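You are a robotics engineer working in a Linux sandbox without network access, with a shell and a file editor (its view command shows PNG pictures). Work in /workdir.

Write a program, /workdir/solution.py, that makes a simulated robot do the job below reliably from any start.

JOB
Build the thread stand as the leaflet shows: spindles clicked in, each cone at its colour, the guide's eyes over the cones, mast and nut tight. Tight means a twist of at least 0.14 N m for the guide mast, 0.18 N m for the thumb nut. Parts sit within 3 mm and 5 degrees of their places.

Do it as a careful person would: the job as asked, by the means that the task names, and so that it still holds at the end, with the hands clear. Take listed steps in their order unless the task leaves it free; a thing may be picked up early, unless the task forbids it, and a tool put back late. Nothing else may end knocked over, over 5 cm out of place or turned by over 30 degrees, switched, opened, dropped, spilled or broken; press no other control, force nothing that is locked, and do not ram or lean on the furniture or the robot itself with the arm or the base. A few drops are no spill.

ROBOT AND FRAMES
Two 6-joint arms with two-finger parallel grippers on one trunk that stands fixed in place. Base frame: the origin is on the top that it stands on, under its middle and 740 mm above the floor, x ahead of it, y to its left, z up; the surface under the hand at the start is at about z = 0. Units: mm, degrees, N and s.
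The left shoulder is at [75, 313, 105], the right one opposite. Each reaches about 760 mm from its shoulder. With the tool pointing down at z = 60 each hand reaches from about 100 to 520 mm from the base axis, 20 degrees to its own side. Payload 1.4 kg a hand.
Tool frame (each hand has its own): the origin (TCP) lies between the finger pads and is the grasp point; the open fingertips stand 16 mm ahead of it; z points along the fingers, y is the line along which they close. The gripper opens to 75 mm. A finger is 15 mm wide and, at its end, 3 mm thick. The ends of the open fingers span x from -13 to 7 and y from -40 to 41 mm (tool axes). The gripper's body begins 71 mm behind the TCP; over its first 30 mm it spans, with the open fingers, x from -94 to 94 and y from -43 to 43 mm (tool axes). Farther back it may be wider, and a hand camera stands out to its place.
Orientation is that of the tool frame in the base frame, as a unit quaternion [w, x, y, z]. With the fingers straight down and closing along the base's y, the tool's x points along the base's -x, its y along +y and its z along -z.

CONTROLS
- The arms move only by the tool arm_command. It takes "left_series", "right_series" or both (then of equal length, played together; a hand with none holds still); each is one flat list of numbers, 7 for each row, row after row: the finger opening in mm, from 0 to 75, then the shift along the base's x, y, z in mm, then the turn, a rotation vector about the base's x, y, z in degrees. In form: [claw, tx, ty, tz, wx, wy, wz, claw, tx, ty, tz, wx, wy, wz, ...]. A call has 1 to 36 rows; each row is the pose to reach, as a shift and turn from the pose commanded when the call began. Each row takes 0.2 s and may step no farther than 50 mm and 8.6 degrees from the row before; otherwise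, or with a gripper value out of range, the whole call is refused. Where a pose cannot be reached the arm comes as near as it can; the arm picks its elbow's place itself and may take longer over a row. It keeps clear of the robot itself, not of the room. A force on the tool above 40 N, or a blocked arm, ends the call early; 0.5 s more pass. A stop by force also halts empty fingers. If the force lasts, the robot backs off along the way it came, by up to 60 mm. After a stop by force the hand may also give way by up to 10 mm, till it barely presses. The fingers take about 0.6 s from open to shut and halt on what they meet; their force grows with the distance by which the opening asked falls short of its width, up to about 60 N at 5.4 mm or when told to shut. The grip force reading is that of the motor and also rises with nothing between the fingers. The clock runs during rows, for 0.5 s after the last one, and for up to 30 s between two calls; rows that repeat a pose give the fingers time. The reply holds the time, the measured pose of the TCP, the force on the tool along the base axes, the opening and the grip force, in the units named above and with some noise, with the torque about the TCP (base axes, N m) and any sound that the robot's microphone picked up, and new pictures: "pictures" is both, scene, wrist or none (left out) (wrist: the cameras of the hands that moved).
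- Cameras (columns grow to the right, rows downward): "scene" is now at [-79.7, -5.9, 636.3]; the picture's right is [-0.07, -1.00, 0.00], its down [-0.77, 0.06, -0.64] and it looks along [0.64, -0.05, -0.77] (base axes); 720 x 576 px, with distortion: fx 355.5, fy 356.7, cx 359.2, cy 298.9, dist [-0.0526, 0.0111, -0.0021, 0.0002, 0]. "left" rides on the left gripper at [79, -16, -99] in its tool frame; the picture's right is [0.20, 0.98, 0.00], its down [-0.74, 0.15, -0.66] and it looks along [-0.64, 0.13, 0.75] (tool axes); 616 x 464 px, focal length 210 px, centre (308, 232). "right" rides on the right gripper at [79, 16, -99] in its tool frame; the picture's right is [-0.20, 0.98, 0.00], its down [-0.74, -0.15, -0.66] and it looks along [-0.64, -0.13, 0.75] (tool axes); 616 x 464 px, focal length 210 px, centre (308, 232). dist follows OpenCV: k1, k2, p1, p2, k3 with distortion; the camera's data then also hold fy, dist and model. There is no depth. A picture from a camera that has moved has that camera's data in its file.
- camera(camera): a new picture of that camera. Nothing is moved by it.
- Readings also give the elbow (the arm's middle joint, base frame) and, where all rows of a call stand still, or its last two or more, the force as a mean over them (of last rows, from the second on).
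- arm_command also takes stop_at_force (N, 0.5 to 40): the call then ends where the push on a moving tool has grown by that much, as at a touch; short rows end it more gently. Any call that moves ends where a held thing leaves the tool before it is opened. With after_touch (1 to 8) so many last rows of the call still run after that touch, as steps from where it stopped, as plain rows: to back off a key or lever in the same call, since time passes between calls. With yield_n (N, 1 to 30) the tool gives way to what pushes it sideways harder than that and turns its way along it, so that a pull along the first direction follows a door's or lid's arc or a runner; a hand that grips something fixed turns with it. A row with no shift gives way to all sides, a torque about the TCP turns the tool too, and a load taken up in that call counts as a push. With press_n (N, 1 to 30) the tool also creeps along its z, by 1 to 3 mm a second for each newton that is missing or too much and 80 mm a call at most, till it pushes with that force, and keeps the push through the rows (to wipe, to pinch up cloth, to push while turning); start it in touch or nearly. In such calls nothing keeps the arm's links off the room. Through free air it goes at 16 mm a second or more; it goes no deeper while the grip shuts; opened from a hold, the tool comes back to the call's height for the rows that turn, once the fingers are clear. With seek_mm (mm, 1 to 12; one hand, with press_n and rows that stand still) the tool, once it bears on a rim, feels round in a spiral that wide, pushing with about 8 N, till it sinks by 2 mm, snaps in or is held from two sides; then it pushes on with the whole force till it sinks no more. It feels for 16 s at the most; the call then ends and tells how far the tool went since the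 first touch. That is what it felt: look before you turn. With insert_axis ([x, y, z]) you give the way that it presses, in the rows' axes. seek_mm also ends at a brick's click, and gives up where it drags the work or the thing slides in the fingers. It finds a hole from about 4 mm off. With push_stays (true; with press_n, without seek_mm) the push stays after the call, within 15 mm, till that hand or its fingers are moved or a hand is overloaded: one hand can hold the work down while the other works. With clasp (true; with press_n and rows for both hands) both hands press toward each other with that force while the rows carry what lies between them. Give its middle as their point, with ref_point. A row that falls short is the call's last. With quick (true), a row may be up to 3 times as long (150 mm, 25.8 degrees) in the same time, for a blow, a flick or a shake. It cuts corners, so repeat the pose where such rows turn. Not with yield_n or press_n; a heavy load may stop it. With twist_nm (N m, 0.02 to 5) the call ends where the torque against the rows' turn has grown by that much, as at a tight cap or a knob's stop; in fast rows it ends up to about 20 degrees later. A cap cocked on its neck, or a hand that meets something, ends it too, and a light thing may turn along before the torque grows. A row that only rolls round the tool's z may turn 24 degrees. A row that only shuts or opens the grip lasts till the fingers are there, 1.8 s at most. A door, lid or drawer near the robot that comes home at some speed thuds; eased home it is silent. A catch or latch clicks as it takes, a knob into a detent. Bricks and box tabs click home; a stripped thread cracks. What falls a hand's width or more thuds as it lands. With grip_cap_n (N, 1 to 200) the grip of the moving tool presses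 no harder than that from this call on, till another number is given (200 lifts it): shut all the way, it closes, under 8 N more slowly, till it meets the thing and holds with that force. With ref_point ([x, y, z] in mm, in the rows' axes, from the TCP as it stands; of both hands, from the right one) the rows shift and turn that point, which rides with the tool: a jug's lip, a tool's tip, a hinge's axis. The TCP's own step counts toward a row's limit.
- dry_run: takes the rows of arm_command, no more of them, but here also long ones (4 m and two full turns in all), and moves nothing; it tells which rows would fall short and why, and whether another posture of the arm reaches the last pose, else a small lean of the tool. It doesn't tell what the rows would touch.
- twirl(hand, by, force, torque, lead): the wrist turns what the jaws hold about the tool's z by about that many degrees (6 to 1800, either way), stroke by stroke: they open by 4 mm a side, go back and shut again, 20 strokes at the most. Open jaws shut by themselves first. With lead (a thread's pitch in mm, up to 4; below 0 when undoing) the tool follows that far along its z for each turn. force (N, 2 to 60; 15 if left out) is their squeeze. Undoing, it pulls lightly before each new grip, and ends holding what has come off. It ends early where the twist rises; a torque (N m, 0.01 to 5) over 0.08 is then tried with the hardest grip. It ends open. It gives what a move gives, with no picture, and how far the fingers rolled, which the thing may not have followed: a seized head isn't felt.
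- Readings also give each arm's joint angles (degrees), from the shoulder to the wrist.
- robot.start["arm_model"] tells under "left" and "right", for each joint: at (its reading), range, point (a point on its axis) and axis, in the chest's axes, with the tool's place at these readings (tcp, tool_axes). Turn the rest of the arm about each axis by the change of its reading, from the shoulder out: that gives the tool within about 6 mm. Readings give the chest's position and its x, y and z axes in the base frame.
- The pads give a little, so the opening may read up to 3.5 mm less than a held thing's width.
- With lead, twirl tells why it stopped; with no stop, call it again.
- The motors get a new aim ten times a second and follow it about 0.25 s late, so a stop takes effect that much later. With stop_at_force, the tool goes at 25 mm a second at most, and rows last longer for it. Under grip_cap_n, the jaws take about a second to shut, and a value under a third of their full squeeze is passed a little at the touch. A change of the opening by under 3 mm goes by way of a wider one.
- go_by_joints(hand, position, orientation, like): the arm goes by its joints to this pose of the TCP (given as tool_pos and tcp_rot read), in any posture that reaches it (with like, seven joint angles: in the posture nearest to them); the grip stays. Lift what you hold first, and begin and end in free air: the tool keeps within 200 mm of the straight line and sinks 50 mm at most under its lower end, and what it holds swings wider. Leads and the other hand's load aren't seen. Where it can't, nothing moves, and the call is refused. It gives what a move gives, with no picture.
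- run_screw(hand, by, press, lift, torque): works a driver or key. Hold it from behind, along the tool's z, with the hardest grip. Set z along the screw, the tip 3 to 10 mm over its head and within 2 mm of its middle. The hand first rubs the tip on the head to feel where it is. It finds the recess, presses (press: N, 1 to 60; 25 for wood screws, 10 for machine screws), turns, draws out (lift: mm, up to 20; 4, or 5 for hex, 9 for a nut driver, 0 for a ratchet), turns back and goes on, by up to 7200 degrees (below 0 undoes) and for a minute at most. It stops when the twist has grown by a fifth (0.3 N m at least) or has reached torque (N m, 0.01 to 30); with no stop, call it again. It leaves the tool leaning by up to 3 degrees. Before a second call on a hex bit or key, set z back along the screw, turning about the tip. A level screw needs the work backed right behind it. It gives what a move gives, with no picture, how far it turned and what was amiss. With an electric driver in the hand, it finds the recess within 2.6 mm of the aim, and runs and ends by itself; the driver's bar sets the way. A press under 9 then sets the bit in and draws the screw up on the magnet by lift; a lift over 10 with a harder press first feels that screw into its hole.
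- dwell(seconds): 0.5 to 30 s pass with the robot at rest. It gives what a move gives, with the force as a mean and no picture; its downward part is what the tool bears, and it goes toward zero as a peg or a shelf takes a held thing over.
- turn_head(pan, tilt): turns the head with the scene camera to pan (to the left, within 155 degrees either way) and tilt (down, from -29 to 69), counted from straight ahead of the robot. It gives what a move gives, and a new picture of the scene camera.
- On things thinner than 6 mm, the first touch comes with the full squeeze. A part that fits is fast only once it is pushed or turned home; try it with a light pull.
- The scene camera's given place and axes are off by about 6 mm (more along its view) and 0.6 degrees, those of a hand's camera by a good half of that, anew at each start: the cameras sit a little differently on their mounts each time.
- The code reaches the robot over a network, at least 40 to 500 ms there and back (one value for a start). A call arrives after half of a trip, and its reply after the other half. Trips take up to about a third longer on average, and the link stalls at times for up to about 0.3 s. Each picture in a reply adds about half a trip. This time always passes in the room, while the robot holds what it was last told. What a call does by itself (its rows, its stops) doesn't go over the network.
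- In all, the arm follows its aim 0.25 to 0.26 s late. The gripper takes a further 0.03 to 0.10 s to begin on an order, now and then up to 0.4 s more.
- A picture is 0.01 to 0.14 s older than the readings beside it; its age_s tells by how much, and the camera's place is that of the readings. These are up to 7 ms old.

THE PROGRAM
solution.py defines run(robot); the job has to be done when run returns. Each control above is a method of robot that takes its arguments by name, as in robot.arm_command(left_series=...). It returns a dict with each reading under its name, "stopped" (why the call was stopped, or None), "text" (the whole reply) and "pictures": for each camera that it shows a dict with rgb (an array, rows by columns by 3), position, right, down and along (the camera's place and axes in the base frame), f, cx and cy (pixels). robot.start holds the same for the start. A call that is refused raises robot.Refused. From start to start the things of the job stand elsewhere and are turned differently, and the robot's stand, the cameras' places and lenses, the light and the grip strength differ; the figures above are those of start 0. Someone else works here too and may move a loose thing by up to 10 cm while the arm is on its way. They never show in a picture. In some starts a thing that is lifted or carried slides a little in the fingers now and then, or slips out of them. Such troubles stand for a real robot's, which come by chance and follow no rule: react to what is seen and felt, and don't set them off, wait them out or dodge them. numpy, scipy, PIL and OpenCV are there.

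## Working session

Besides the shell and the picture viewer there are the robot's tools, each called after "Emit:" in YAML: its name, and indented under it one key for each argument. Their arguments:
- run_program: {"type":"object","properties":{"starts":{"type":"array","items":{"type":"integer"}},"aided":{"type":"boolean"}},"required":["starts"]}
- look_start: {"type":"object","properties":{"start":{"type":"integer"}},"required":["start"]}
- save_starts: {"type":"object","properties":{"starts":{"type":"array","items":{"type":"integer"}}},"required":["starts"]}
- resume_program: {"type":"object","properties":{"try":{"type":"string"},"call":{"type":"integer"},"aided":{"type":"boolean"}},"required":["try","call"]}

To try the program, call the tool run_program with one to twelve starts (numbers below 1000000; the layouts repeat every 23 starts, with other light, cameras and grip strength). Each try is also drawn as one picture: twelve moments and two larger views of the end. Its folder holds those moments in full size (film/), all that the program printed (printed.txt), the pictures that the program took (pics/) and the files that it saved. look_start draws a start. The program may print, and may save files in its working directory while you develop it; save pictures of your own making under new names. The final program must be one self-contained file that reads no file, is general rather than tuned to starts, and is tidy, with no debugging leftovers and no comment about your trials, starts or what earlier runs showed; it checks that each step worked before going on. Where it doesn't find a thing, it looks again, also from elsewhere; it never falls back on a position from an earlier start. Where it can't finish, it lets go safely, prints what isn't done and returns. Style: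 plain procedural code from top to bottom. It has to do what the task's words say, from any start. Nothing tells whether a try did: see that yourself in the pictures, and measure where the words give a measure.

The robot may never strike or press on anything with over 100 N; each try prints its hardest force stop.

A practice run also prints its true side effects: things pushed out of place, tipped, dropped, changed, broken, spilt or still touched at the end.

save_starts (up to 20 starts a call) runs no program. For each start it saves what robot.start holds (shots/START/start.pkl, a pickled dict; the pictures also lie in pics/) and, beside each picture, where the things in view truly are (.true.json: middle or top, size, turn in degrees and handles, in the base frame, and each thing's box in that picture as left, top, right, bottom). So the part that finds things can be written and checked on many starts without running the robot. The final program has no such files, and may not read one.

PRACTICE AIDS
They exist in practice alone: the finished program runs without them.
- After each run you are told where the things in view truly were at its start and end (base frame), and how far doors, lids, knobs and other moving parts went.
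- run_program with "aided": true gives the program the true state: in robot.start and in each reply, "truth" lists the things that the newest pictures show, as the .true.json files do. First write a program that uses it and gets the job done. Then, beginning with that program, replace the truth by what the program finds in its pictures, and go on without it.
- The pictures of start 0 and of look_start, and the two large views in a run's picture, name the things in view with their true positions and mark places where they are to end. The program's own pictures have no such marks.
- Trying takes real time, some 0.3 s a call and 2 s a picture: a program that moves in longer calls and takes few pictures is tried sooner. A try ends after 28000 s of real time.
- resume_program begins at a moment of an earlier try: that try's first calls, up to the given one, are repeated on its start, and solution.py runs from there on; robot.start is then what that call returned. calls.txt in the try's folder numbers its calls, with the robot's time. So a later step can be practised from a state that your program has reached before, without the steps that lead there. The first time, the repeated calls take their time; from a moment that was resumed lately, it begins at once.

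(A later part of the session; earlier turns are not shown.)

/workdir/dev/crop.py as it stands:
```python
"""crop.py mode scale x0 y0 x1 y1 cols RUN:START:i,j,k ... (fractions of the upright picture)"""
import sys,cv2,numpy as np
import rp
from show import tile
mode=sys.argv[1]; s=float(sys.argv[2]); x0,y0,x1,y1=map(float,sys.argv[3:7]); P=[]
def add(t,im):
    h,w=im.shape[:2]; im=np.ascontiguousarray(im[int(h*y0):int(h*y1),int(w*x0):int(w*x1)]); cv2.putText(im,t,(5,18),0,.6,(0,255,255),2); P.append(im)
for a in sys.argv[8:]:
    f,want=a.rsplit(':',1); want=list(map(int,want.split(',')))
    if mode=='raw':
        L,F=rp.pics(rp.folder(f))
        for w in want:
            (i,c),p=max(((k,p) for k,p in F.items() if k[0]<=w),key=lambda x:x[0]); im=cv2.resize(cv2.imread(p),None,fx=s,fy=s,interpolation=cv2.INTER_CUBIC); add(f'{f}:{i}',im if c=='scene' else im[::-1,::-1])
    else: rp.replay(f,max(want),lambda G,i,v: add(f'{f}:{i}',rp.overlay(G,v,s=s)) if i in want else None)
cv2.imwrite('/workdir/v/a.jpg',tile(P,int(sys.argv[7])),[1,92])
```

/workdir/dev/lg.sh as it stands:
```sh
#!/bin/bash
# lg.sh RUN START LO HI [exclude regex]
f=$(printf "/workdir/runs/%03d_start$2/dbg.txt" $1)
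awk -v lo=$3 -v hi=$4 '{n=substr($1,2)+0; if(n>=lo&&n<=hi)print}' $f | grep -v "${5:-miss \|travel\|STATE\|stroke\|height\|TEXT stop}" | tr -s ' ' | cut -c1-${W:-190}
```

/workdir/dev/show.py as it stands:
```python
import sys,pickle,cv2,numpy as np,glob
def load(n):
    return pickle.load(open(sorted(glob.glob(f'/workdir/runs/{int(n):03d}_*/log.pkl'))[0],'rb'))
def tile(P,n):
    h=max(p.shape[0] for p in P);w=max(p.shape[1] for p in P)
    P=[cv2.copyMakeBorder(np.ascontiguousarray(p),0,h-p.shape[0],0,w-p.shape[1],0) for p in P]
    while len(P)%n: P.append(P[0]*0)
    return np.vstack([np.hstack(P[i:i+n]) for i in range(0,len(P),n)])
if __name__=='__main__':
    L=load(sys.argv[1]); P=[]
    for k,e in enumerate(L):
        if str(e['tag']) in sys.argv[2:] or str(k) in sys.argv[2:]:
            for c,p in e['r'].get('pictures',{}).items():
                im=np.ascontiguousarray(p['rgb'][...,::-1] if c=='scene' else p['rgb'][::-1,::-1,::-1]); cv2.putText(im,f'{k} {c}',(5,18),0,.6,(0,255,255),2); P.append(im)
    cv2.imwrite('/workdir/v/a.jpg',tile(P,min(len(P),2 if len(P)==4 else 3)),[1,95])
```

```bash
cd /workdir; grep -h "drawn" runs/018_*/dbg.txt | tr -s ' ' | awk '{print}' | cut -c1-80 | paste - - | head -30; grep -n "TROUBLE" runs/018_start59/dbg.txt | head -20; grep -l "rack" runs/017_*/printed.txt; for s in 47 48 49 52 53 54 55 58 59 63 65 68; do echo "17:$s $(grep TROUBLE runs/017_start$s/dbg.txt | head -3 | cut -c1-70 | tr '\n' ';')"; done
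```

```text
[166] drawn 20.42 [ 0.01 -0.05 0. 0.01 -0.04 0.06] 0	[194] drawn 26.99 [-0.19 -0.08 0. 0.03 -0.06 0.09] 0
[234] drawn 23.61 [-0.04 -0.03 0. 0. -0.01 -0. ] 0	[261] drawn 18.59 [-2.16 0.27 0.38 1.97 -4.15 -0.63] 0
[227] drawn 20.88 [-0.03 -0.02 0. 0. -0.02 0.05] 0	[254] drawn 20.34 [-0.06 -0.01 0.01 0.02 -0.05 -0.03] 0
[289] drawn 22.25 [-0.02 -0.01 0. 0.01 -0.01 0.03] 0	[315] drawn 22.99 [-1.21 -0.17 0.89 0.91 -4.34 -0.47] 0
[143] drawn 21.51 [ 0.03 -0.03 -0. 0. -0.03 0.04] 0	[178] drawn 18.01 [-0.02 -0.03 0. 0.01 0. -0.03] 0
[206] drawn 23.07 [-0.02 -0.01 -0. -0. -0.02 0.02] 0	[298] drawn 21.54 [-1.77 -0.89 0.59 -0.23 -6.81 -0.4 ] 0
[180] drawn 24.62 [ 0. -0.05 0. 0.01 -0.04 0.14] 0	[208] drawn 17.84 [ 0. 0. -0. 0. -0. 0.01] 0
[237] drawn 21.88 [-0.02 -0.02 -0. 0. -0.01 -0.01] 0	[268] drawn 21.49 [-0.88 -0.03 0.76 0.13 -5.56 0.35] 0
[179] drawn 23.36 [-0.02 0.02 -0. 0.01 -0.01 -0.03] 0	[223] drawn 7.11 [-2.05 -7.68 21.76 0.45 -0.44 -0.22] 0
[261] drawn 2.65 [-1.85 -2.06 21.78 -0.58 3.22 -0.15] 0	[289] drawn 19.51 [ 0.01 0.02 -0. -0. -0. 0.01] 1
[155] drawn 22.87 [ 0.05 0.01 -0.01 0. -0.03 -0.06] 0	[183] drawn 26.00 [-0.04 -0.01 0. -0. -0.01 -0.05] 0
[223] drawn 21.05 [-0.03 0.02 0. 0.01 -0.01 -0.03] 0	[250] drawn 18.80 [-3.14 -0.89 1.21 -0.39 -4.83 0.28] 0
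[174] drawn 21.30 [-0.01 0.02 -0. 0. -0.01 0.01] 0	[207] drawn 22.13 [ 0.01 0.01 -0. 0. -0.01 -0. ] 0
[251] drawn 28.48 [-0.01 -0. 0. -0. 0. -0.02] 0	[278] drawn 18.60 [-0.99 -0.87 1.42 0.12 -5.97 0.13] 0
[146] drawn 21.37 [ 0.03 -0. -0. 0. -0.02 -0.03] 0	[171] drawn 24.82 [ 0.01 -0. 0. 0.01 0. -0.01] 0
[201] drawn 22.69 [ 0.02 -0.04 0. 0.01 -0. -0.02] 0	[232] drawn 23.52 [-1.88 -1.02 0. -0.34 -5.27 -0.19] 0
[152] drawn 16.65 [-0.02 -0. -0. 0.02 -0.01 -0.02] 0	[179] drawn 20.23 [ 0.08 -0.01 -0. 0.01 -0.01 -0.06] 0
[207] drawn 21.88 [-0.06 -0.01 0. 0.01 -0.02 0. ] 0	[232] drawn 22.22 [-2.2 -0.45 0.84 -1.83 -6.08 0.21] 0
[162] drawn 21.85 [-0. 0.02 -0. 0. -0.01 -0.03] 0	[187] drawn 23.30 [ 0.01 0.02 -0. -0. 0.01 -0. ] 0
[220] drawn 25.44 [-0.02 -0.01 0. -0. -0.01 -0.02] 0	[246] drawn 24.58 [-0.75 -0.16 -0.19 -0.17 -4.97 0.12] 0
[158] drawn 19.65 [-0.03 0.01 -0. 0. 0. -0.04] 0	[183] drawn 21.30 [-0.04 -0.03 -0. 0.01 -0.02 -0.01] 0
[207] drawn 28.89 [-0.02 -0.01 -0. -0. 0. -0.04] 0	[234] drawn 18.51 [-3.21 -1.26 4.08 -2.18 -6.26 -1. ] 0
[154] drawn 17.60 [-0.04 -0.05 -0. 0.02 -0.03 -0.08] 0	[186] drawn 21.37 [-0.02 -0.03 -0. -0. -0.01 0.02] 0
[218] drawn 24.82 [-0.03 -0.04 0. 0.01 -0.01 -0.02] 0	[652] drawn 23.36 [-1.1 0.19 0.02 -0.93 -5.8 0.5 ] 0
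59:[57] TROUBLE the left arm was stopped: stopped in row 9 (left hand): the held thing left the tool; the commanded pose is now the measured one
203:[224] TROUBLE the rack came up with the spindle
216:[239] TROUBLE the fingers missed the spindle
238:[262] TROUBLE the rack came up with the spindle
248:[272] TROUBLE the spindle is not where it was
294:[312] TROUBLE the spindle is not where it was
305:[323] TROUBLE the spindle is not where it was
315:[335] TROUBLE the spindle is not where it was
326:[347] TROUBLE the spindle is not where it was
336:[359] TROUBLE the spindle is not where it was
347:[371] TROUBLE the spindle is not where it was
365:[391] TROUBLE the spindle is not where it was
388:[418] TROUBLE the fingers missed the spindle
409:[442] TROUBLE the fingers missed the spindle
429:[465] TROUBLE the fingers missed the spindle
450:[490] TROUBLE the fingers missed the spindle
469:[512] TROUBLE the spindle is not where it was
17:47 [479] TROUBLE the mast does not get tight;[777] TROUBLE the mast does not get tight;[842] TROUBLE the spindle does not click in;
17:48 [229] TROUBLE the spindle is not where it was;[236] TROUBLE the spindle is not where it was;[243] TROUBLE the spindle is not where it was;
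17:49 [364] TROUBLE the mast does not get tight;[1334] TROUBLE the nut does not get tight;[1343] TROUBLE the nut is not where it was;
17:52 [510] TROUBLE the right arm was stopped: stopped in row 9 (right hand);[613] TROUBLE the right arm was stopped: stopped in row 11 (right hand;[1030] TROUBLE the nut does not get tight;
17:53 [468] TROUBLE the mast does not get tight;[929] TROUBLE the mast does not get tight;[1393] TROUBLE the mast does not get tight;
17:54 [477] TROUBLE the mast does not get tight;[631] TROUBLE the spindle has shifted in the fingers;[645] TROUBLE the spindle did not stay as it was set down;
17:55 
17:58 [175] TROUBLE the fingers don't get to the spindle;[328] TROUBLE the pad is not where it was;
17:59 [458] TROUBLE the mast does not get tight;[935] TROUBLE the adapter is not where it was;[948] TROUBLE the adapter is not where it was;
17:63 [334] TROUBLE the left arm was stopped: stopped in row 25 (left hand):;[354] TROUBLE the left arm was stopped: stopped in row 15 (left hand):;[650] TROUBLE the right arm was stopped: stopped in row 10 (right hand;
17:65 [432] TROUBLE the spindle does not click in;
17:68 [445] TROUBLE the mast does not get tight;[908] TROUBLE the mast does not get tight;[1373] TROUBLE the mast does not get tight;
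```

```bash
cd /workdir; W=230 dev/lg.sh 18 59 215 425 "miss \|travel\|STATE\|TEXT stop\|held" | head -90
```

```text
[215] look left spindle 1:Y(0.90/0.71/0.9/1.1)
[221] gap 10.40 [ 1.06 -1.16 0.7 ]
[221] draw 0.02 [ 1.25 -0.22 0.03]
[223] look left spindle 1:Y(0.85/0.60/0.6/0.9)
[223] drawn 7.11 [-2.05 -7.68 21.76 0.45 -0.44 -0.22] 0
[224] TROUBLE the rack came up with the spindle
[227] glance []
[230] look scene plate:Y nut:Y guide:Y blue:Y yellow:Y green:Y adapter 0:Y red:Y pad 2:Y pad 1:Y pad 0:Y pad 3:Y adapter 1:Y adapter 2:Y mast:Y spindle 0:Y rack:Y
[231] glance []
[231] PLAN spindle 1 left 1.95 20.00 [400.69 555.19 9. ] [ 56. 56. -11.]
[234] look left rack:Y(0.47/0.43/1.0/0.6) spindle 1:Y(0.39/0.36/0.9/2.0 SLID) adapter 1:N(0.34/0.29/1.0/1.3)
[234] find adapter 1 left True (1.13, 0.71, 489, 551, 0, -60)
[237] look left spindle 1:N(0.33/0.34/0.9/0.8 SLID)
[239] TROUBLE the fingers missed the spindle
[242] glance []
[245] look scene plate:Y nut:Y guide:Y blue:Y yellow:Y green:Y adapter 0:Y red:Y pad 2:Y pad 1:Y pad 0:Y pad 3:Y adapter 1:Y adapter 2:Y mast:Y spindle 0:Y rack:Y
[246] glance []
[246] PLAN spindle 2 left 2.12 20.00 [400.96 599.28 9. ] [ 56. 56. -11.]
[249] look left rack:Y(0.47/0.39/0.9/0.5) spindle 2:Y(0.83/0.64/0.4/1.0) adapter 1:Y
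[251] look left spindle 2:Y(0.78/0.72/0.4/1.0)
[259] gap 10.70 [0.44 0.55 1.04]
[259] draw 0.32 [ 0.75 -0.24 -0.05]
[261] look left spindle 2:?()
[261] drawn 2.65 [-1.85 -2.06 21.78 -0.58 3.22 -0.15] 0
[262] TROUBLE the rack came up with the spindle
[265] glance []
[268] look scene plate:Y nut:Y guide:Y blue:Y yellow:Y green:Y adapter 0:Y red:Y pad 2:Y pad 1:Y pad 0:Y pad 3:Y adapter 1:Y adapter 2:Y mast:Y spindle 0:Y rack:Y
[269] glance []
[269] PLAN spindle 2 left 2.05 20.00 [401.22 599.53 9. ] [ 56. 56. -11.]
[272] look left rack:N(0.35/0.33/0.9/0.7) spindle 2:Y(0.40/0.34/0.7/1.9) adapter 1:Y
[272] find rack left True (0.64, 0.4, 404, 666, 0, -143) (0.6, 0.37, 429, 583, 0, -123) (0.58, 0.36, 407, 721, 0, 45) (0.56, 0.35, 410, 623, 0, 141)
[272] TROUBLE the spindle is not where it was
[275] glance []
[278] look scene plate:Y nut:Y guide:Y blue:Y yellow:Y green:Y adapter 0:Y red:Y pad 2:Y pad 1:Y pad 0:Y pad 3:Y adapter 1:Y adapter 2:Y mast:Y spindle 0:Y rack:Y
[279] glance []
[279] PLAN spindle 1 left 2.37 40.00 [401.85 642.54 9. ] [ 56. 56. -11.]
[282] look left rack:Y(0.42/0.35/0.9/1.6 SLID) spindle 1:Y(0.86/0.66/0.8/0.2) pad 3:Y
[284] look left spindle 1:Y(0.92/0.75/0.9/1.7)
[287] gap 10.40 [-0.15 -0.16 -0.36]
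[287] draw 0.05 [ 0.08 -0.05 0.03]
[289] look left spindle 1:Y(0.89/0.66/0.7/0.5)
[289] drawn 19.51 [ 0.01 0.02 -0. -0. -0. 0.01] 1
[292] look left spindle 1:Y(0.89/0.65/0.7/0.8) plate:Y(0.98/0.85/0.5/0.3)
[294] look left spindle 1:Y(0.85/0.60/0.7/0.5) plate:Y(0.97/0.82/0.5/0.2)
[294] aim [0. 0.] [0. 0.]
[299] lowered [ 0.56 0.96 -2.03] [-1.7 0.8 3.1]
[300] lowered [ 0.54 0.91 -2.43] [-3.3 0.3 4.9]
[301] lowered [ 0.4 0.74 -10.12] [-0.5 0.8 0.8]
[302] look left spindle 1:Y(0.93/0.67/0.5/0.9) plate:Y(0.99/0.77/0.5/0.3)
[302] seen at [ 0.04 -0. -10.16] 0.49
[304] TEXT heard: snap
[304] press 6 [-1.8 0.2 6.1] [-1.07 1.9 -2.86]
[308] look left plate:Y(0.99/0.88/0.5/0.1) spindle 1:Y(0.86/0.62/0.9/0.4) mast:Y
[308] PLACED spindle 1 True [-0.01 0.01 -0.16] 0.11 -15.05
[309] glance []
[309] PLAN spindle 2 left 2.41 40.00 [408.55 686.58 9. ] [ 56. -56. -11.]
[312] look left rack:N(0.11/0.13/0.7/0.9) spindle 2:N(0.08/0.12/0.9/0.4) pad 3:Y
[312] find rack left False (0.33, 0.23, 560, 832, 0, 89) (0.27, 0.2, 525, 709, 0, 88) (0.25, 0.17, 569, 843, 0, 129) (0.24, 0.18, 555, 640, 0, 73)
[312] TROUBLE the spindle is not where it was
[315] glance []
[318] look scene plate:Y nut:Y guide:Y blue:Y yellow:Y green:Y adapter 0:Y red:Y pad 2:Y pad 1:Y pad 0:Y pad 3:Y adapter 1:Y adapter 2:Y mast:Y spindle 0:Y rack:N(0.34/0.21/1.0/0.3)
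[318] find rack scene True (0.57, 0.43, 491, 85, 0, -101) (0.56, 0.45, 512, 89, 0, -84) (0.4, 0.4, 484, -469, 0, 17) (0.4, 0.39, 443, -430, 0, 48)
[319] glance []
[319] PLAN spindle 2 right 1.26 50.00 [511.88 87.34 9. ] [ 56. -56. -11.]
[323] look right rack:N(0.18/0.19/0.7/1.5) spindle 2:Y(0.46/0.45/0.9/4.6 SLID) red:Y
[323] find rack right False (0.35, 0.26, 486, 315, 0, -20) (0.34, 0.23, 486, 261, 0, 143) (0.29, 0.21, 481, 310, 0, -125) (0.25, 0.17, 518, 75, 0, 103)
[323] TROUBLE the spindle is not where it was
[326] glance []
[330] look scene plate:Y nut:Y guide:Y blue:Y yellow:Y green:Y adapter 0:Y red:Y pad 2:Y pad 1:Y pad 0:Y pad 3:Y adapter 1:Y adapter 2:Y mast:Y spindle 0:Y rack:Y
[331] glance []
[331] PLAN spindle 2 right 6.73 70.00 [509.77 91.36 9.25] [ 56. -56. -11.]
[335] look right rack:N(0.15/0.17/0.8/1.5) spindle 2:N(0.14/0.12/0.9/2.2) red:Y
[335] find rack right True (0.62, 0.41, 467, -251, 0, 94) (0.54, 0.35, 461, -227, 0, 110) (0.5, 0.39, 505, -283, 0, -52) (0.48, 0.35, 493, -267, 0, 43)
[335] TROUBLE the spindle is not where it was
[338] glance []
[342] look scene plate:Y nut:Y guide:Y blue:Y yellow:Y green:Y adapter 0:Y red:Y pad 2:Y pad 1:Y pad 0:Y pad 3:Y adapter 1:Y adapter 2:Y mast:Y spindle 0:Y rack:N(0.14/0.10/1.0/0.3)
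[342] find rack scene True (0.62, 0.44, 512, 89, 0, -79) (0.62, 0.4, 484, -469, 0, 55) (0.62, 0.38, 443, -430, 0, 39) (0.6, 0.38, 511, -490, 0, 22)
[343] glance []
[343] PLAN spindle 2 right 2.32 60.00 [534.27 88.59 9. ] [ 56. -56. -11.]
[347] look right rack:N(0.11/0.13/0.7/0.2) spindle 2:N(0.28/0.26/0.9/3.4 SLID) red:Y
[347] find rack right False (0.38, 0.26, 480, 261, 0, 141) (0.34, 0.28, 451, 434, 0, 97) (0.29, 0.24, 469, 430, 0, -78) (0.28, 0.25, 488, 417, 0, -70)
[347] TROUBLE the spindle is not where it was
[350] glance []
[354] look scene plate:Y nut:Y guide:Y blue:Y yellow:Y green:Y adapter 0:Y red:Y pad 2:Y pad 1:Y pad 0:Y pad 3:Y adapter 1:Y adapter 2:Y mast:Y spindle 0:Y rack:Y
[355] glance []
[355] PLAN spindle 2 left 4.25 50.00 [534.23 88.59 9. ] [ 56. -56. -11.]
[359] look left rack:N(0.21/0.16/0.7/0.8) spindle 2:N(0.27/0.20/0.9/0.8) red:Y
[359] find rack left False (0.36, 0.25, 489, 288, 0, 18) (0.28, 0.24, 447, 426, 0, -26) (0.27, 0.19, 552, 57, 0, 41) (0.24, 0.18, 522, 10, 0, 67)
[359] TROUBLE the spindle is not where it was
[362] glance []
```

```bash
cd /workdir/dev; export OMP_NUM_THREADS=1 OPENBLAS_NUM_THREADS=1; python3 crop.py raw 1 0.15 0.1 0.85 0.9 4 18:59:223,231,234,261,272,289,312,323
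```

```text
(no output)
```

View /workdir/v/a.jpg

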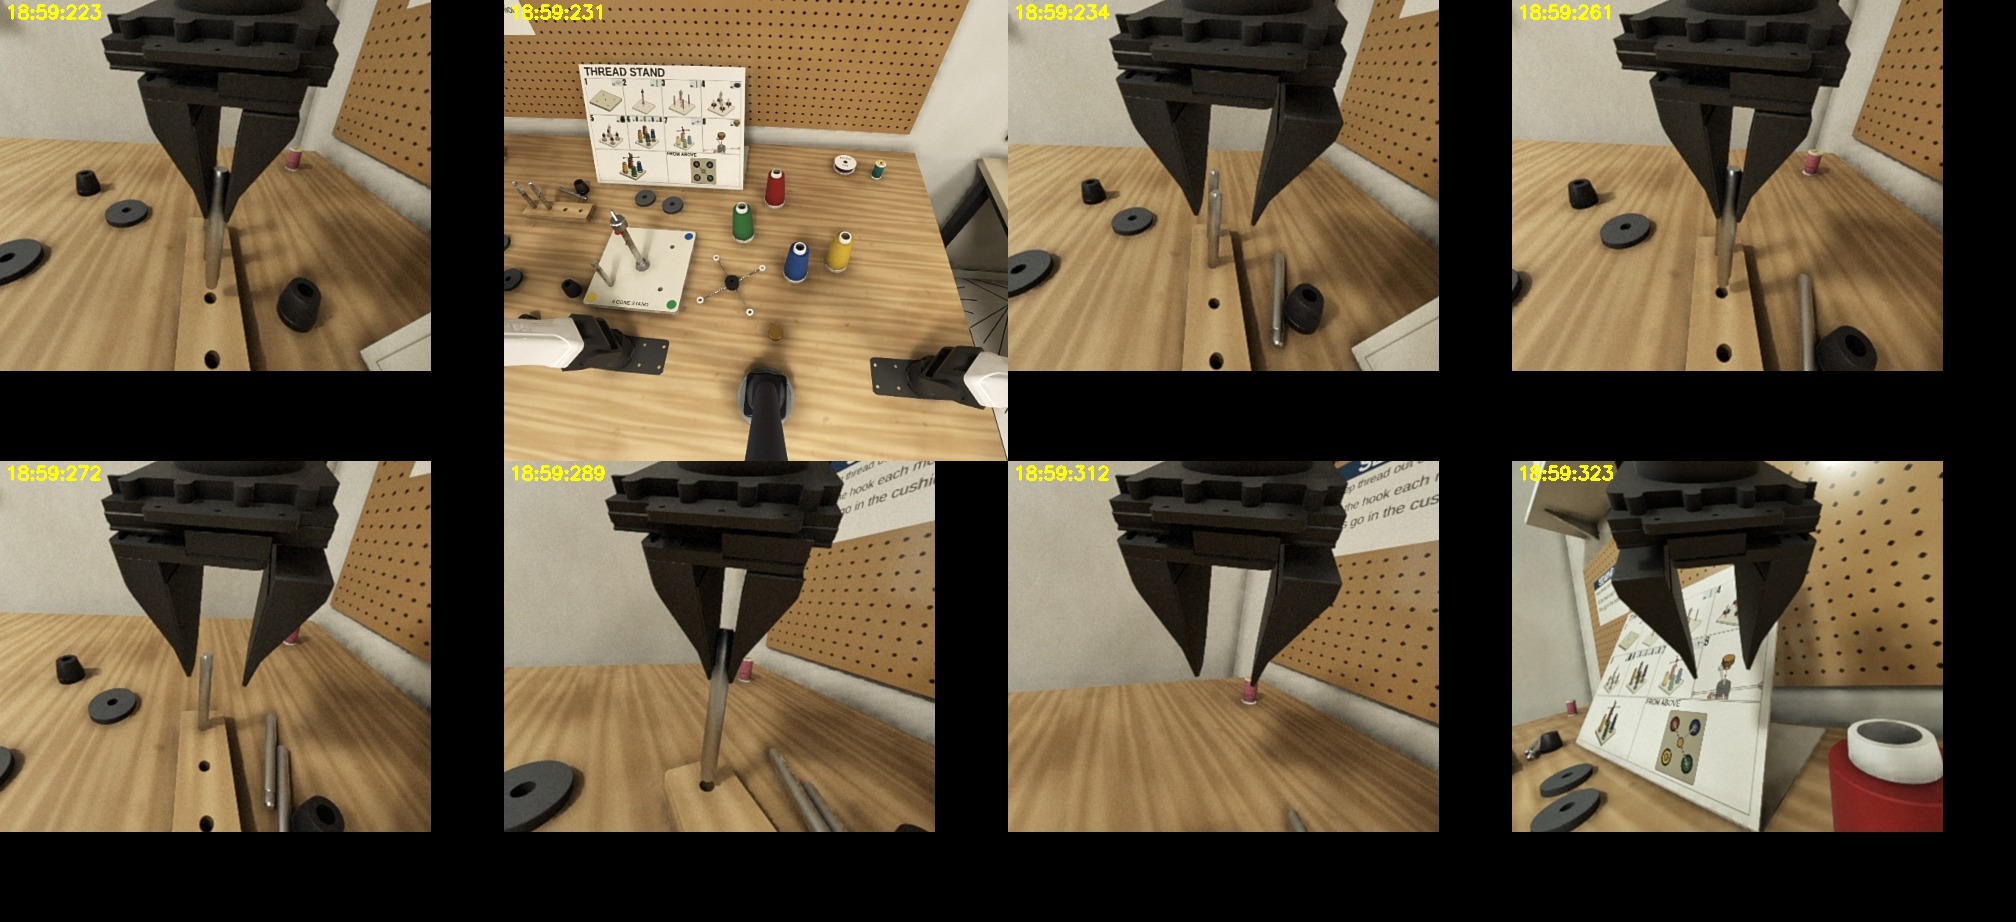

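```bash
cd /workdir; for s in 47 48 53 54 63 73 74 79 83 84 85; do echo "18:$s $(grep TROUBLE runs/018_start$s/dbg.txt | head -8 | sed 's/TROUBLE the //; s/stopped in row.*hand)//; s/; the commanded.*//' | tr '\n' ';')"; done; W=200 dev/lg.sh 17 48 222 237 | head; cd dev; export OMP_NUM_THREADS=1 OPENBLAS_NUM_THREADS=1; python3 crop.py raw 1 0.0 0.0 1 1 3 17:48:200,226,229,234,236,243
```

```text
18:47 
18:48 [133] mast jams before it is down;[757] nut is not where it was;
18:53 [225] left arm was stopped: : the held thing left the tool;
18:54 [343] pad is not where it was;
18:63 [480] left arm was stopped: : the held thing left the tool;[500] TROUBLE there is no way to get hold of the red;[507] TROUBLE there is no way to get hold of the red;[510] TROUBLE there is no way to get hold of the red;[513] TROUBLE there is no way to get hold of the red;[516] TROUBLE there is no way to get hold of the red;[519] TROUBLE there is no way to get hold of the red;[522] TROUBLE there is no way to get hold of the red;
18:73 
18:74 [256] pad is not where it was;
18:79 [354] adapter is not where it was;
18:83 
18:84 [474] left arm was stopped: : the held thing left the tool;[613] left arm was stopped: : the held thing left the tool;[685] TROUBLE no nut is to be found;[754] TROUBLE no nut is to be found;[823] TROUBLE no nut is to be found;[892] TROUBLE no nut is to be found;[979] TROUBLE no nut is to be found;[1048] TROUBLE no nut is to be found;
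18:85 [342] spindle does not go on;[467] spindle does not go on;[489] spindle is not where it was;[590] spindle does not go on;[679] right arm was stopped: : the force on the tool passed its limit at 40 N (the readings are from after the stop);[1010] right arm was stopped: : the held thing left the tool;[1119] guide does not go on;
[222] look left plate:?() mast:Y(0.74/0.59/0.5/1.2)
[222] PLACED mast True True [-0.01 -0.03 1.04] 0.32 0.00
[223] glance []
[223] PLAN spindle 3 right 5.28 60.00 [ 495.79 -583.2 9.01] [ 56. 56. -12.]
[229] look right spindle 3:N(0.40/0.27/0.8/0.4)
[229] TROUBLE the spindle is not where it was
[233] look scene plate:Y guide:Y adapter 2:Y pad 2:Y adapter 3:Y adapter 0:Y nut:Y green:Y pad 1:Y adapter 1:Y blue:Y red:Y pad 0:Y pad 3:Y yellow:Y mast:Y spindle 3:Y
[233] PLAN spindle 3 right 5.51 60.00 [ 495.85 -583.19 9.01] [ 56. 56. -12.]
[236] look right spindle 3:N(0.03/0.06/0.8/0.4)
[236] TROUBLE the spindle is not where it was
```

View /workdir/v/a.jpg

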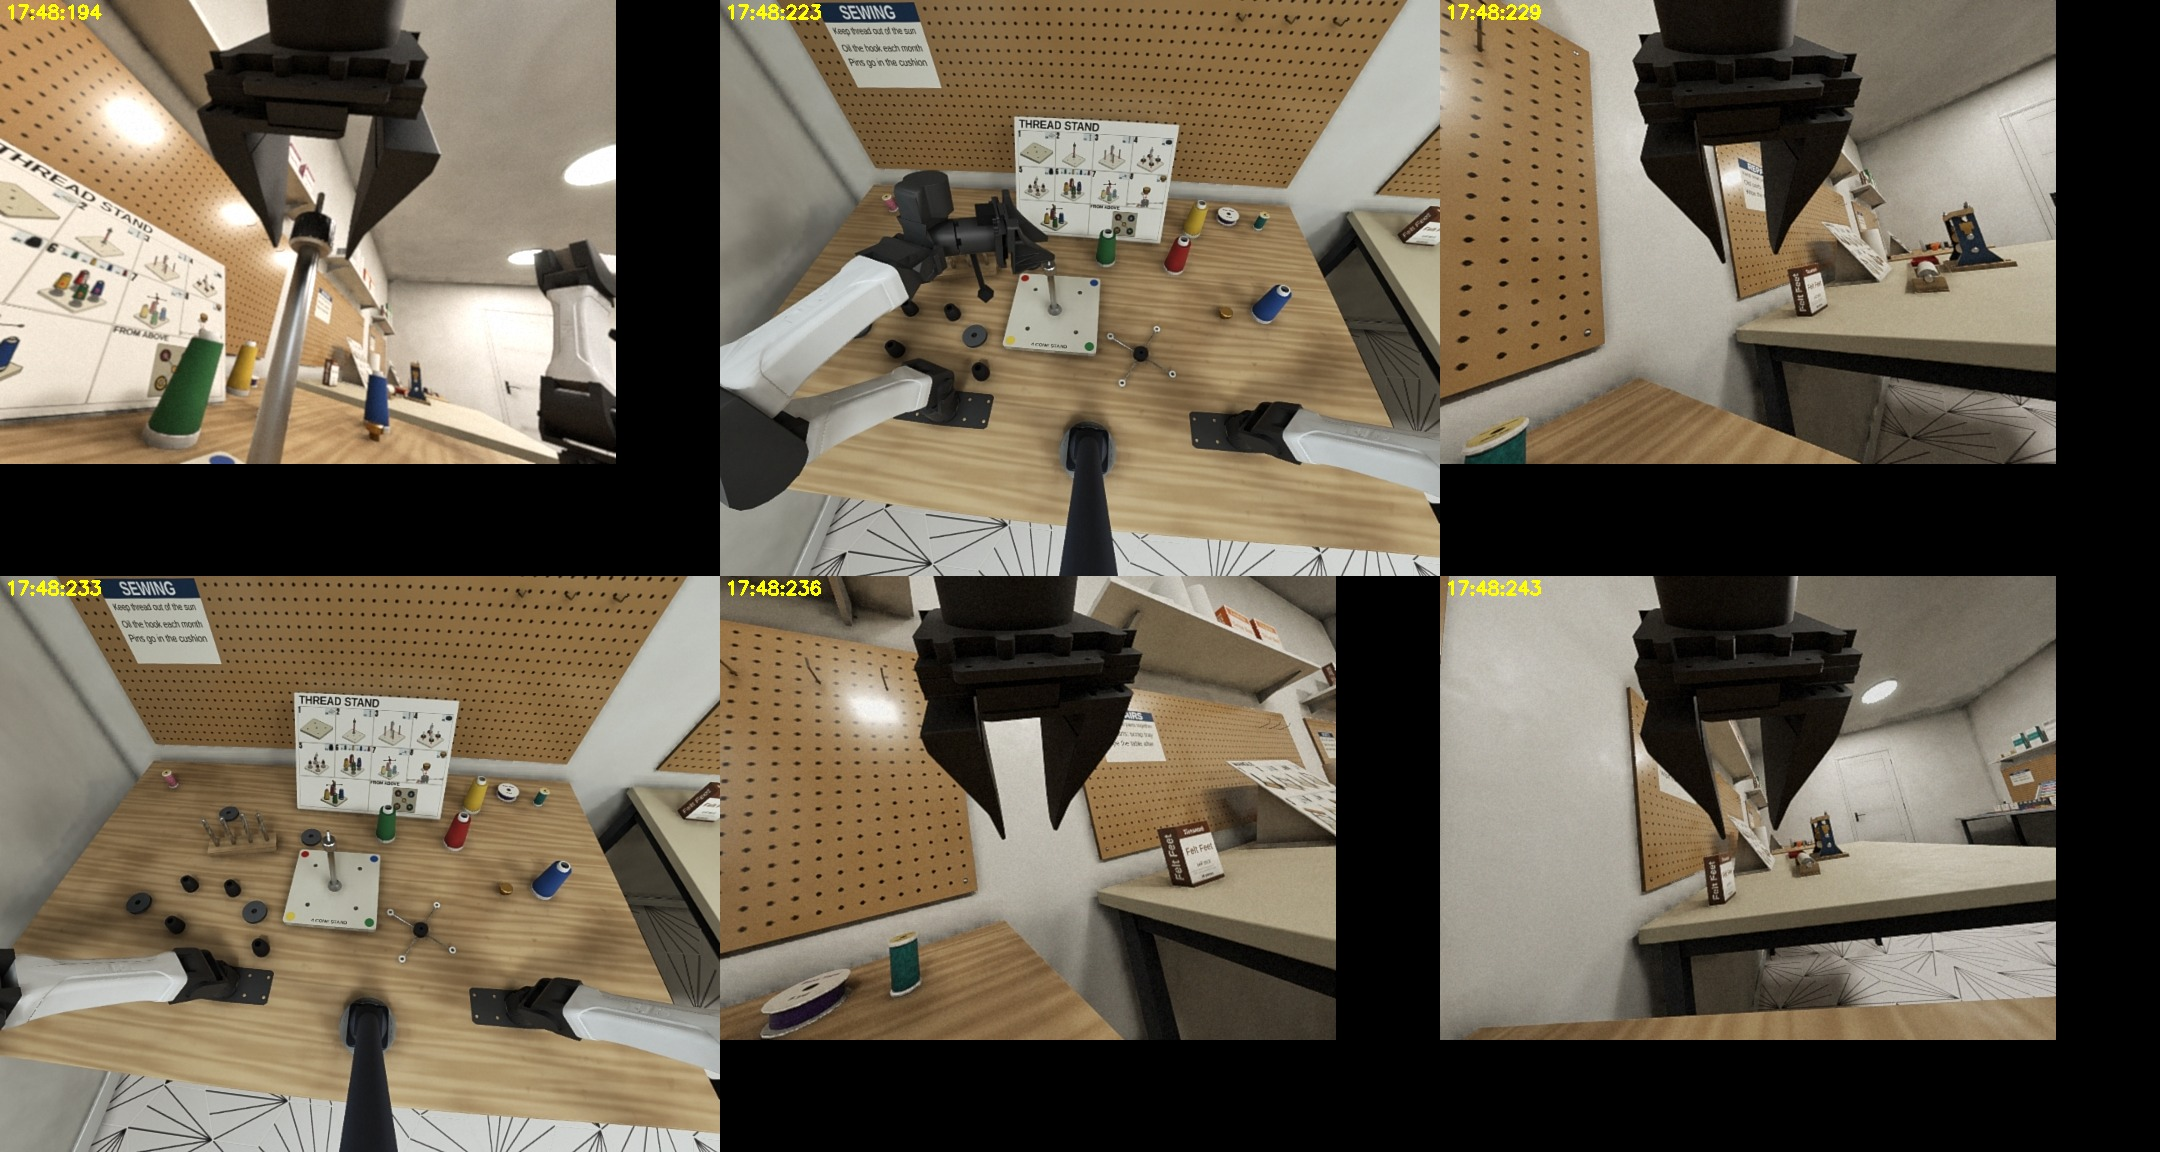

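```bash
cd /workdir; for s in 47 48 53 54 59 63 73 74 79 83 84 85; do echo "18:$s $(grep -o "look [lr][a-z]* rack:.([^)]*) spindle .:.([^)]*)" runs/018_start$s/dbg.txt | head -4 | sed 's/look [a-z]* rack://; s/spindle .://' | tr '\n' ';')"; done; grep -c "rack:N" runs/018_*/dbg.txt | tr '\n' ' '
```

```text
18:47 Y(0.69/0.56/1.0/0.7) Y(0.65/0.52/0.9/0.4);Y(0.66/0.56/1.0/0.9) Y(0.65/0.51/0.9/0.1);Y(0.63/0.57/0.9/0.4) Y(0.73/0.63/0.9/0.2);Y(0.59/0.47/0.7/0.5) Y(0.64/0.50/0.9/1.1);
18:48 Y(0.60/0.48/1.0/1.2) Y(0.63/0.50/0.9/0.2);Y(0.74/0.54/0.9/0.6) Y(0.96/0.72/0.9/0.7);Y(0.63/0.53/1.0/0.5) Y(0.67/0.53/0.9/0.1);Y(0.62/0.55/1.0/0.6) Y(0.61/0.50/0.9/0.3);
18:53 Y(0.80/0.59/1.0/0.3) Y(0.94/0.68/0.9/0.2);Y(0.64/0.51/1.0/1.7) Y(0.62/0.50/0.9/0.4);Y(0.76/0.61/1.0/0.3) Y(0.81/0.57/0.9/0.2);Y(0.66/0.58/1.0/1.1) Y(0.72/0.54/0.9/0.3);
18:54 Y(0.64/0.48/1.0/0.8) Y(0.89/0.70/0.9/2.7 SLID);Y(0.72/0.57/1.0/0.5) Y(0.74/0.58/0.9/0.7);Y(0.73/0.60/1.0/0.6) Y(0.85/0.65/0.9/0.2);Y(0.67/0.57/1.0/0.4) Y(0.79/0.58/0.9/0.1);
18:59 Y(0.79/0.61/1.0/0.4) Y(0.77/0.62/0.9/0.2);Y(0.65/0.50/1.0/0.4) Y(0.95/0.66/0.9/0.2);Y(0.47/0.43/1.0/0.6) Y(0.39/0.36/0.9/2.0 SLID);Y(0.47/0.39/0.9/0.5) Y(0.83/0.64/0.4/1.0);
18:63 Y(0.71/0.54/1.0/0.6) Y(0.79/0.57/0.9/0.1);Y(0.67/0.49/1.0/0.6) Y(0.68/0.42/0.9/0.3);Y(0.69/0.57/0.7/0.5) Y(0.67/0.49/0.9/0.8);Y(0.77/0.61/0.5/1.9) Y(0.78/0.58/0.9/0.6);
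18:73 Y(0.78/0.62/1.0/0.4) Y(0.78/0.62/0.9/0.7);Y(0.78/0.60/0.9/0.5) Y(0.86/0.65/0.9/0.5);Y(0.80/0.65/0.8/0.4) Y(0.90/0.66/0.9/0.3);Y(0.69/0.57/0.6/0.5) Y(0.80/0.68/0.9/0.3);
18:74 Y(0.74/0.55/1.0/0.3) Y(0.73/0.59/0.9/0.2);Y(0.71/0.55/1.0/0.4) Y(0.81/0.63/0.9/0.2);Y(0.63/0.55/0.8/0.6) Y(0.73/0.60/0.9/0.8);Y(0.73/0.57/0.6/1.5) Y(0.75/0.58/0.9/0.6);
18:79 Y(0.64/0.50/1.0/0.9) Y(0.60/0.53/0.9/0.4);Y(0.70/0.56/0.9/0.6) Y(0.70/0.59/0.9/0.4);Y(0.71/0.55/0.7/0.9) Y(0.76/0.58/0.9/0.4);Y(0.72/0.55/0.7/1.3) Y(0.85/0.60/0.9/0.4);
18:83 Y(0.70/0.54/1.0/0.2) Y(0.81/0.64/0.9/0.4);Y(0.62/0.43/0.8/0.3) Y(0.86/0.61/0.9/0.2);Y(0.64/0.52/1.0/0.2) Y(0.84/0.65/0.9/2.7 SLID);Y(0.69/0.58/0.8/0.2) Y(0.87/0.61/0.9/0.4);
18:84 Y(0.76/0.61/1.0/0.5) Y(0.73/0.53/0.9/0.3);Y(0.72/0.60/0.9/0.3) Y(0.87/0.62/0.9/0.3);Y(0.75/0.59/0.8/0.4) Y(0.83/0.60/0.9/0.2);Y(0.66/0.54/0.5/1.2) Y(0.71/0.55/0.9/0.9);
18:85 Y(0.74/0.56/1.0/0.7) Y(0.74/0.56/0.9/0.4);Y(0.77/0.59/1.0/0.5) Y(0.90/0.66/0.9/0.2);Y(0.72/0.58/0.9/1.0) Y(0.80/0.61/0.9/0.1);Y(0.72/0.60/1.0/0.7) Y(0.87/0.63/0.9/0.3);
runs/018_start47/dbg.txt:0 runs/018_start48/dbg.txt:0 runs/018_start53/dbg.txt:0 runs/018_start54/dbg.txt:0 runs/018_start59/dbg.txt:9 runs/018_start63/dbg.txt:0 runs/018_start73/dbg.txt:0 runs/018_start74/dbg.txt:0 runs/018_start79/dbg.txt:0 runs/018_start83/dbg.txt:0 runs/018_start84/dbg.txt:0 runs/018_start85/dbg.txt:0 
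```

```bash
cd /workdir; W=150 dev/lg.sh 18 85 208 262 "miss \|travel\|STATE\|TEXT stop" | head -60; grep -h "held .*\[" runs/018_*/dbg.txt | tr -d '[]' | awk '{d=sqrt($5^2+$6^2+$7^2); r=sqrt($8^2+$9^2+$10^2); if(d>4||r>4) print}' | tr -s ' ' | head -50
```

```text
[210] look right rack:Y(0.72/0.58/0.9/1.0) spindle 1:Y(0.80/0.61/0.9/0.1) adapter 0:Y pad 3:Y
[212] look right spindle 1:Y(0.93/0.72/0.9/1.0)
[216] gap 10.60 [0.32 0.15 1.22]
[216] draw 0.04 [ 0.45 -0.11 0.11]
[218] look right spindle 1:Y(0.87/0.64/0.7/0.9)
[218] held 10.60 0 [ 0.65 0.42 -0.91 -0.15 0.51 0.3 ]
[218] drawn 24.82 [-0.03 -0.04 0. 0.01 -0.01 -0.02] 0
[221] look right spindle 1:Y(0.68/0.60/0.7/1.3) plate:Y(0.86/0.66/0.6/1.0)
[221] held 10.20 0 [ 0.37 -0.28 -0.18 0.14 0.26 -0.13]
[223] look right spindle 1:Y(0.74/0.61/0.7/0.7) plate:Y(0.85/0.64/0.7/0.7)
[223] held 10.20 0 [ 0.14 -0.12 -0.02 0.06 0.08 -0.08]
[223] aim [0. 0.] [0. 0.]
[231] TEXT heard: snap
[231] lowered [5.36 3.69 4.82] [-3. -1.4 5.8]
[233] look right spindle 1:Y(0.72/0.57/0.7/0.8 SLID) plate:Y(0.85/0.64/0.7/0.5)
[233] held 10.20 0 [-2.48 -0.07 -2.18 0.05 0. -0.06]
[233] aim [0. 0.] [0. 0.]
[241] lowered [3.09 2.1 5.03] [-10. -6.8 13.1]
[243] look right spindle 1:Y(0.72/0.58/0.6/0.4) plate:Y(0.85/0.65/0.7/0.5)
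[243] held 10.20 0 [ 0.02 -0.15 -0. 0.08 -0.05 -0.08]
[243] aim [0. 0.] [0. 0.]
[251] lowered [2.99 2.48 4.95] [-12.7 -9.6 17.7]
[253] look right spindle 1:Y(0.70/0.58/0.6/0.5) plate:Y(0.85/0.64/0.7/0.5)
[253] held 10.60 0 [-0.36 0.05 -0.59 -0.02 -0.07 0.02]
[253] aim [0. 0.] [0. 0.]
[261] lowered [3.31 2.34 5.17] [-11.7 -7.1 16.8]
81 held 26.90 0 8.47 -0.65 -5.69 0.16 3.82 -0.18
406 held 33.20 0 0.22 -0.01 1.34 -0.07 4.1 -0.14
411 held 33.20 0 -2.62 0.11 1.3 0.12 -7.2 0.28
418 held 33.20 0 1.65 -0.04 0.04 0.38 6.93 0.61
640 held 28.70 0 -0.95 0.15 0.35 -5.67 -0.99 -6.05
451 held 33.90 0 1.19 0.02 -0.07 -0.06 4.21 -0.04
673 held 41.60 0 3.09 0.66 -2.9 0.52 1.64 0.98
456 held 33.50 0 0.83 -0.07 0.61 0.04 4.31 -0.15
59 held 26.80 0 -3.58 -0.72 3.55 1.66 -1.57 1.04
57 held 27.00 0 -4.18 -0.92 3.51 0.2 -1.86 -0.25
479 held 32.70 0 0.92 -0.15 0.8 -0.11 4.55 -0.52
197 held 10.50 0 1.91 0.01 4.18 -0.01 0.09 0.01
```

```bash
cd /workdir/dev; export OMP_NUM_THREADS=1 OPENBLAS_NUM_THREADS=1; cat held.py; cat snaps.py; cat ins.py; timeout 250 python3 crop.py fit 4 0.38 0.35 0.62 0.8 4 18:85:218,221,223,233
```

```text
import sys,re,glob,pickle,numpy as np
for d in sorted(glob.glob(f'/workdir/runs/{sys.argv[1]}_*')):
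    L=pickle.load(open(d+'/log.pkl','rb')); name=None; k=0
    for l in open(d+'/dbg.txt'):
        if 'PLAN' in l: name=l.split('PLAN ')[1][:16]
        if '] gap' in l: k=0
        m=re.search(r'\[(\d+)\]\s+held (\S+) \[(.*)\]',l)
        if m:
            k+=1; v=np.array([float(x) for x in m.group(3).split()])
            if k<=2 and (abs(v[:3]).max()>float(sys.argv[2]) or abs(v[3:]).max()>1.5*float(sys.argv[2])): print(d[-2:],name,k,l.strip())
"""snapshots of each look of a replay: picture file, camera pose, mask, part poses"""
import sys,rp,pickle,numpy as np
OUT=[]
def hook(G,i,v):
    OUT.append(dict(i=i,file=G['R'].F[i,v['camera']],camera=v['camera'],pose=G['camera_pose'](v),lens=v['lens'],dist=v['dist'],hidden=np.packbits(v['hidden']),seen=dict(v['seen']),who=G['R'].L[i]['who'],
      tools={h:G['tool_pose'](h) for h in G['SIDE']},parts={n:(p['kind'],p['holder'],G['part_pose'](n)) for n,p in G['PARTS'].items()},colours=G['PARTS'].get('plate',{}).get('colours'),rack=list(G['RACK_HOLES']),wood=dict(G['WOOD']),boxes=dict(G['BOXES'])))
for f in sys.argv[1:]:
    OUT.clear(); rp.replay(f,stop=1500,hook=hook); pickle.dump(OUT,open(f'/workdir/dev/snap_{f.replace(":","_")}.pkl','wb'))
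"""insertion attempts: aim (xy before lowering) and outcome"""
import sys,re,glob,numpy as np
for d in sorted(glob.glob(f'/workdir/runs/{int(sys.argv[1]):03d}_*')):
    if len(sys.argv)>3 and d.split('start')[-1] not in sys.argv[3:]: continue
    cur=None
    def flush():
        if cur and len(cur[1])>=int(sys.argv[2]): print(d.split('start')[-1],cur[0],*cur[1])
    last=''
    for l in open(d+'/dbg.txt'):
        nums=lambda s:[float(x) for x in re.findall(r'-?\d+\.\d*',s)]
        if 'PLAN' in l: flush(); w=l.split(); n=nums(l); cur=(f"{w[0]}{w[2][:3]} {'L' if 'left' in l else 'R'}{n[1]:.0f} ({n[-3]:.0f},{n[-2]:.0f})",[])
        if ' lowered ' in l and cur and l.count('[')==3:
            n=nums(l); s=f"({n[0]:.1f},{n[1]:.1f},{n[2]:.0f})"
            if 'lowered' in last or 'held' in last and False: cur[1][-1]+=f">{n[2]:.0f}"
            else: cur[1].append(s)
        last=l
    flush()
Done: mast.
calls 234 cpu 27 real 27
```

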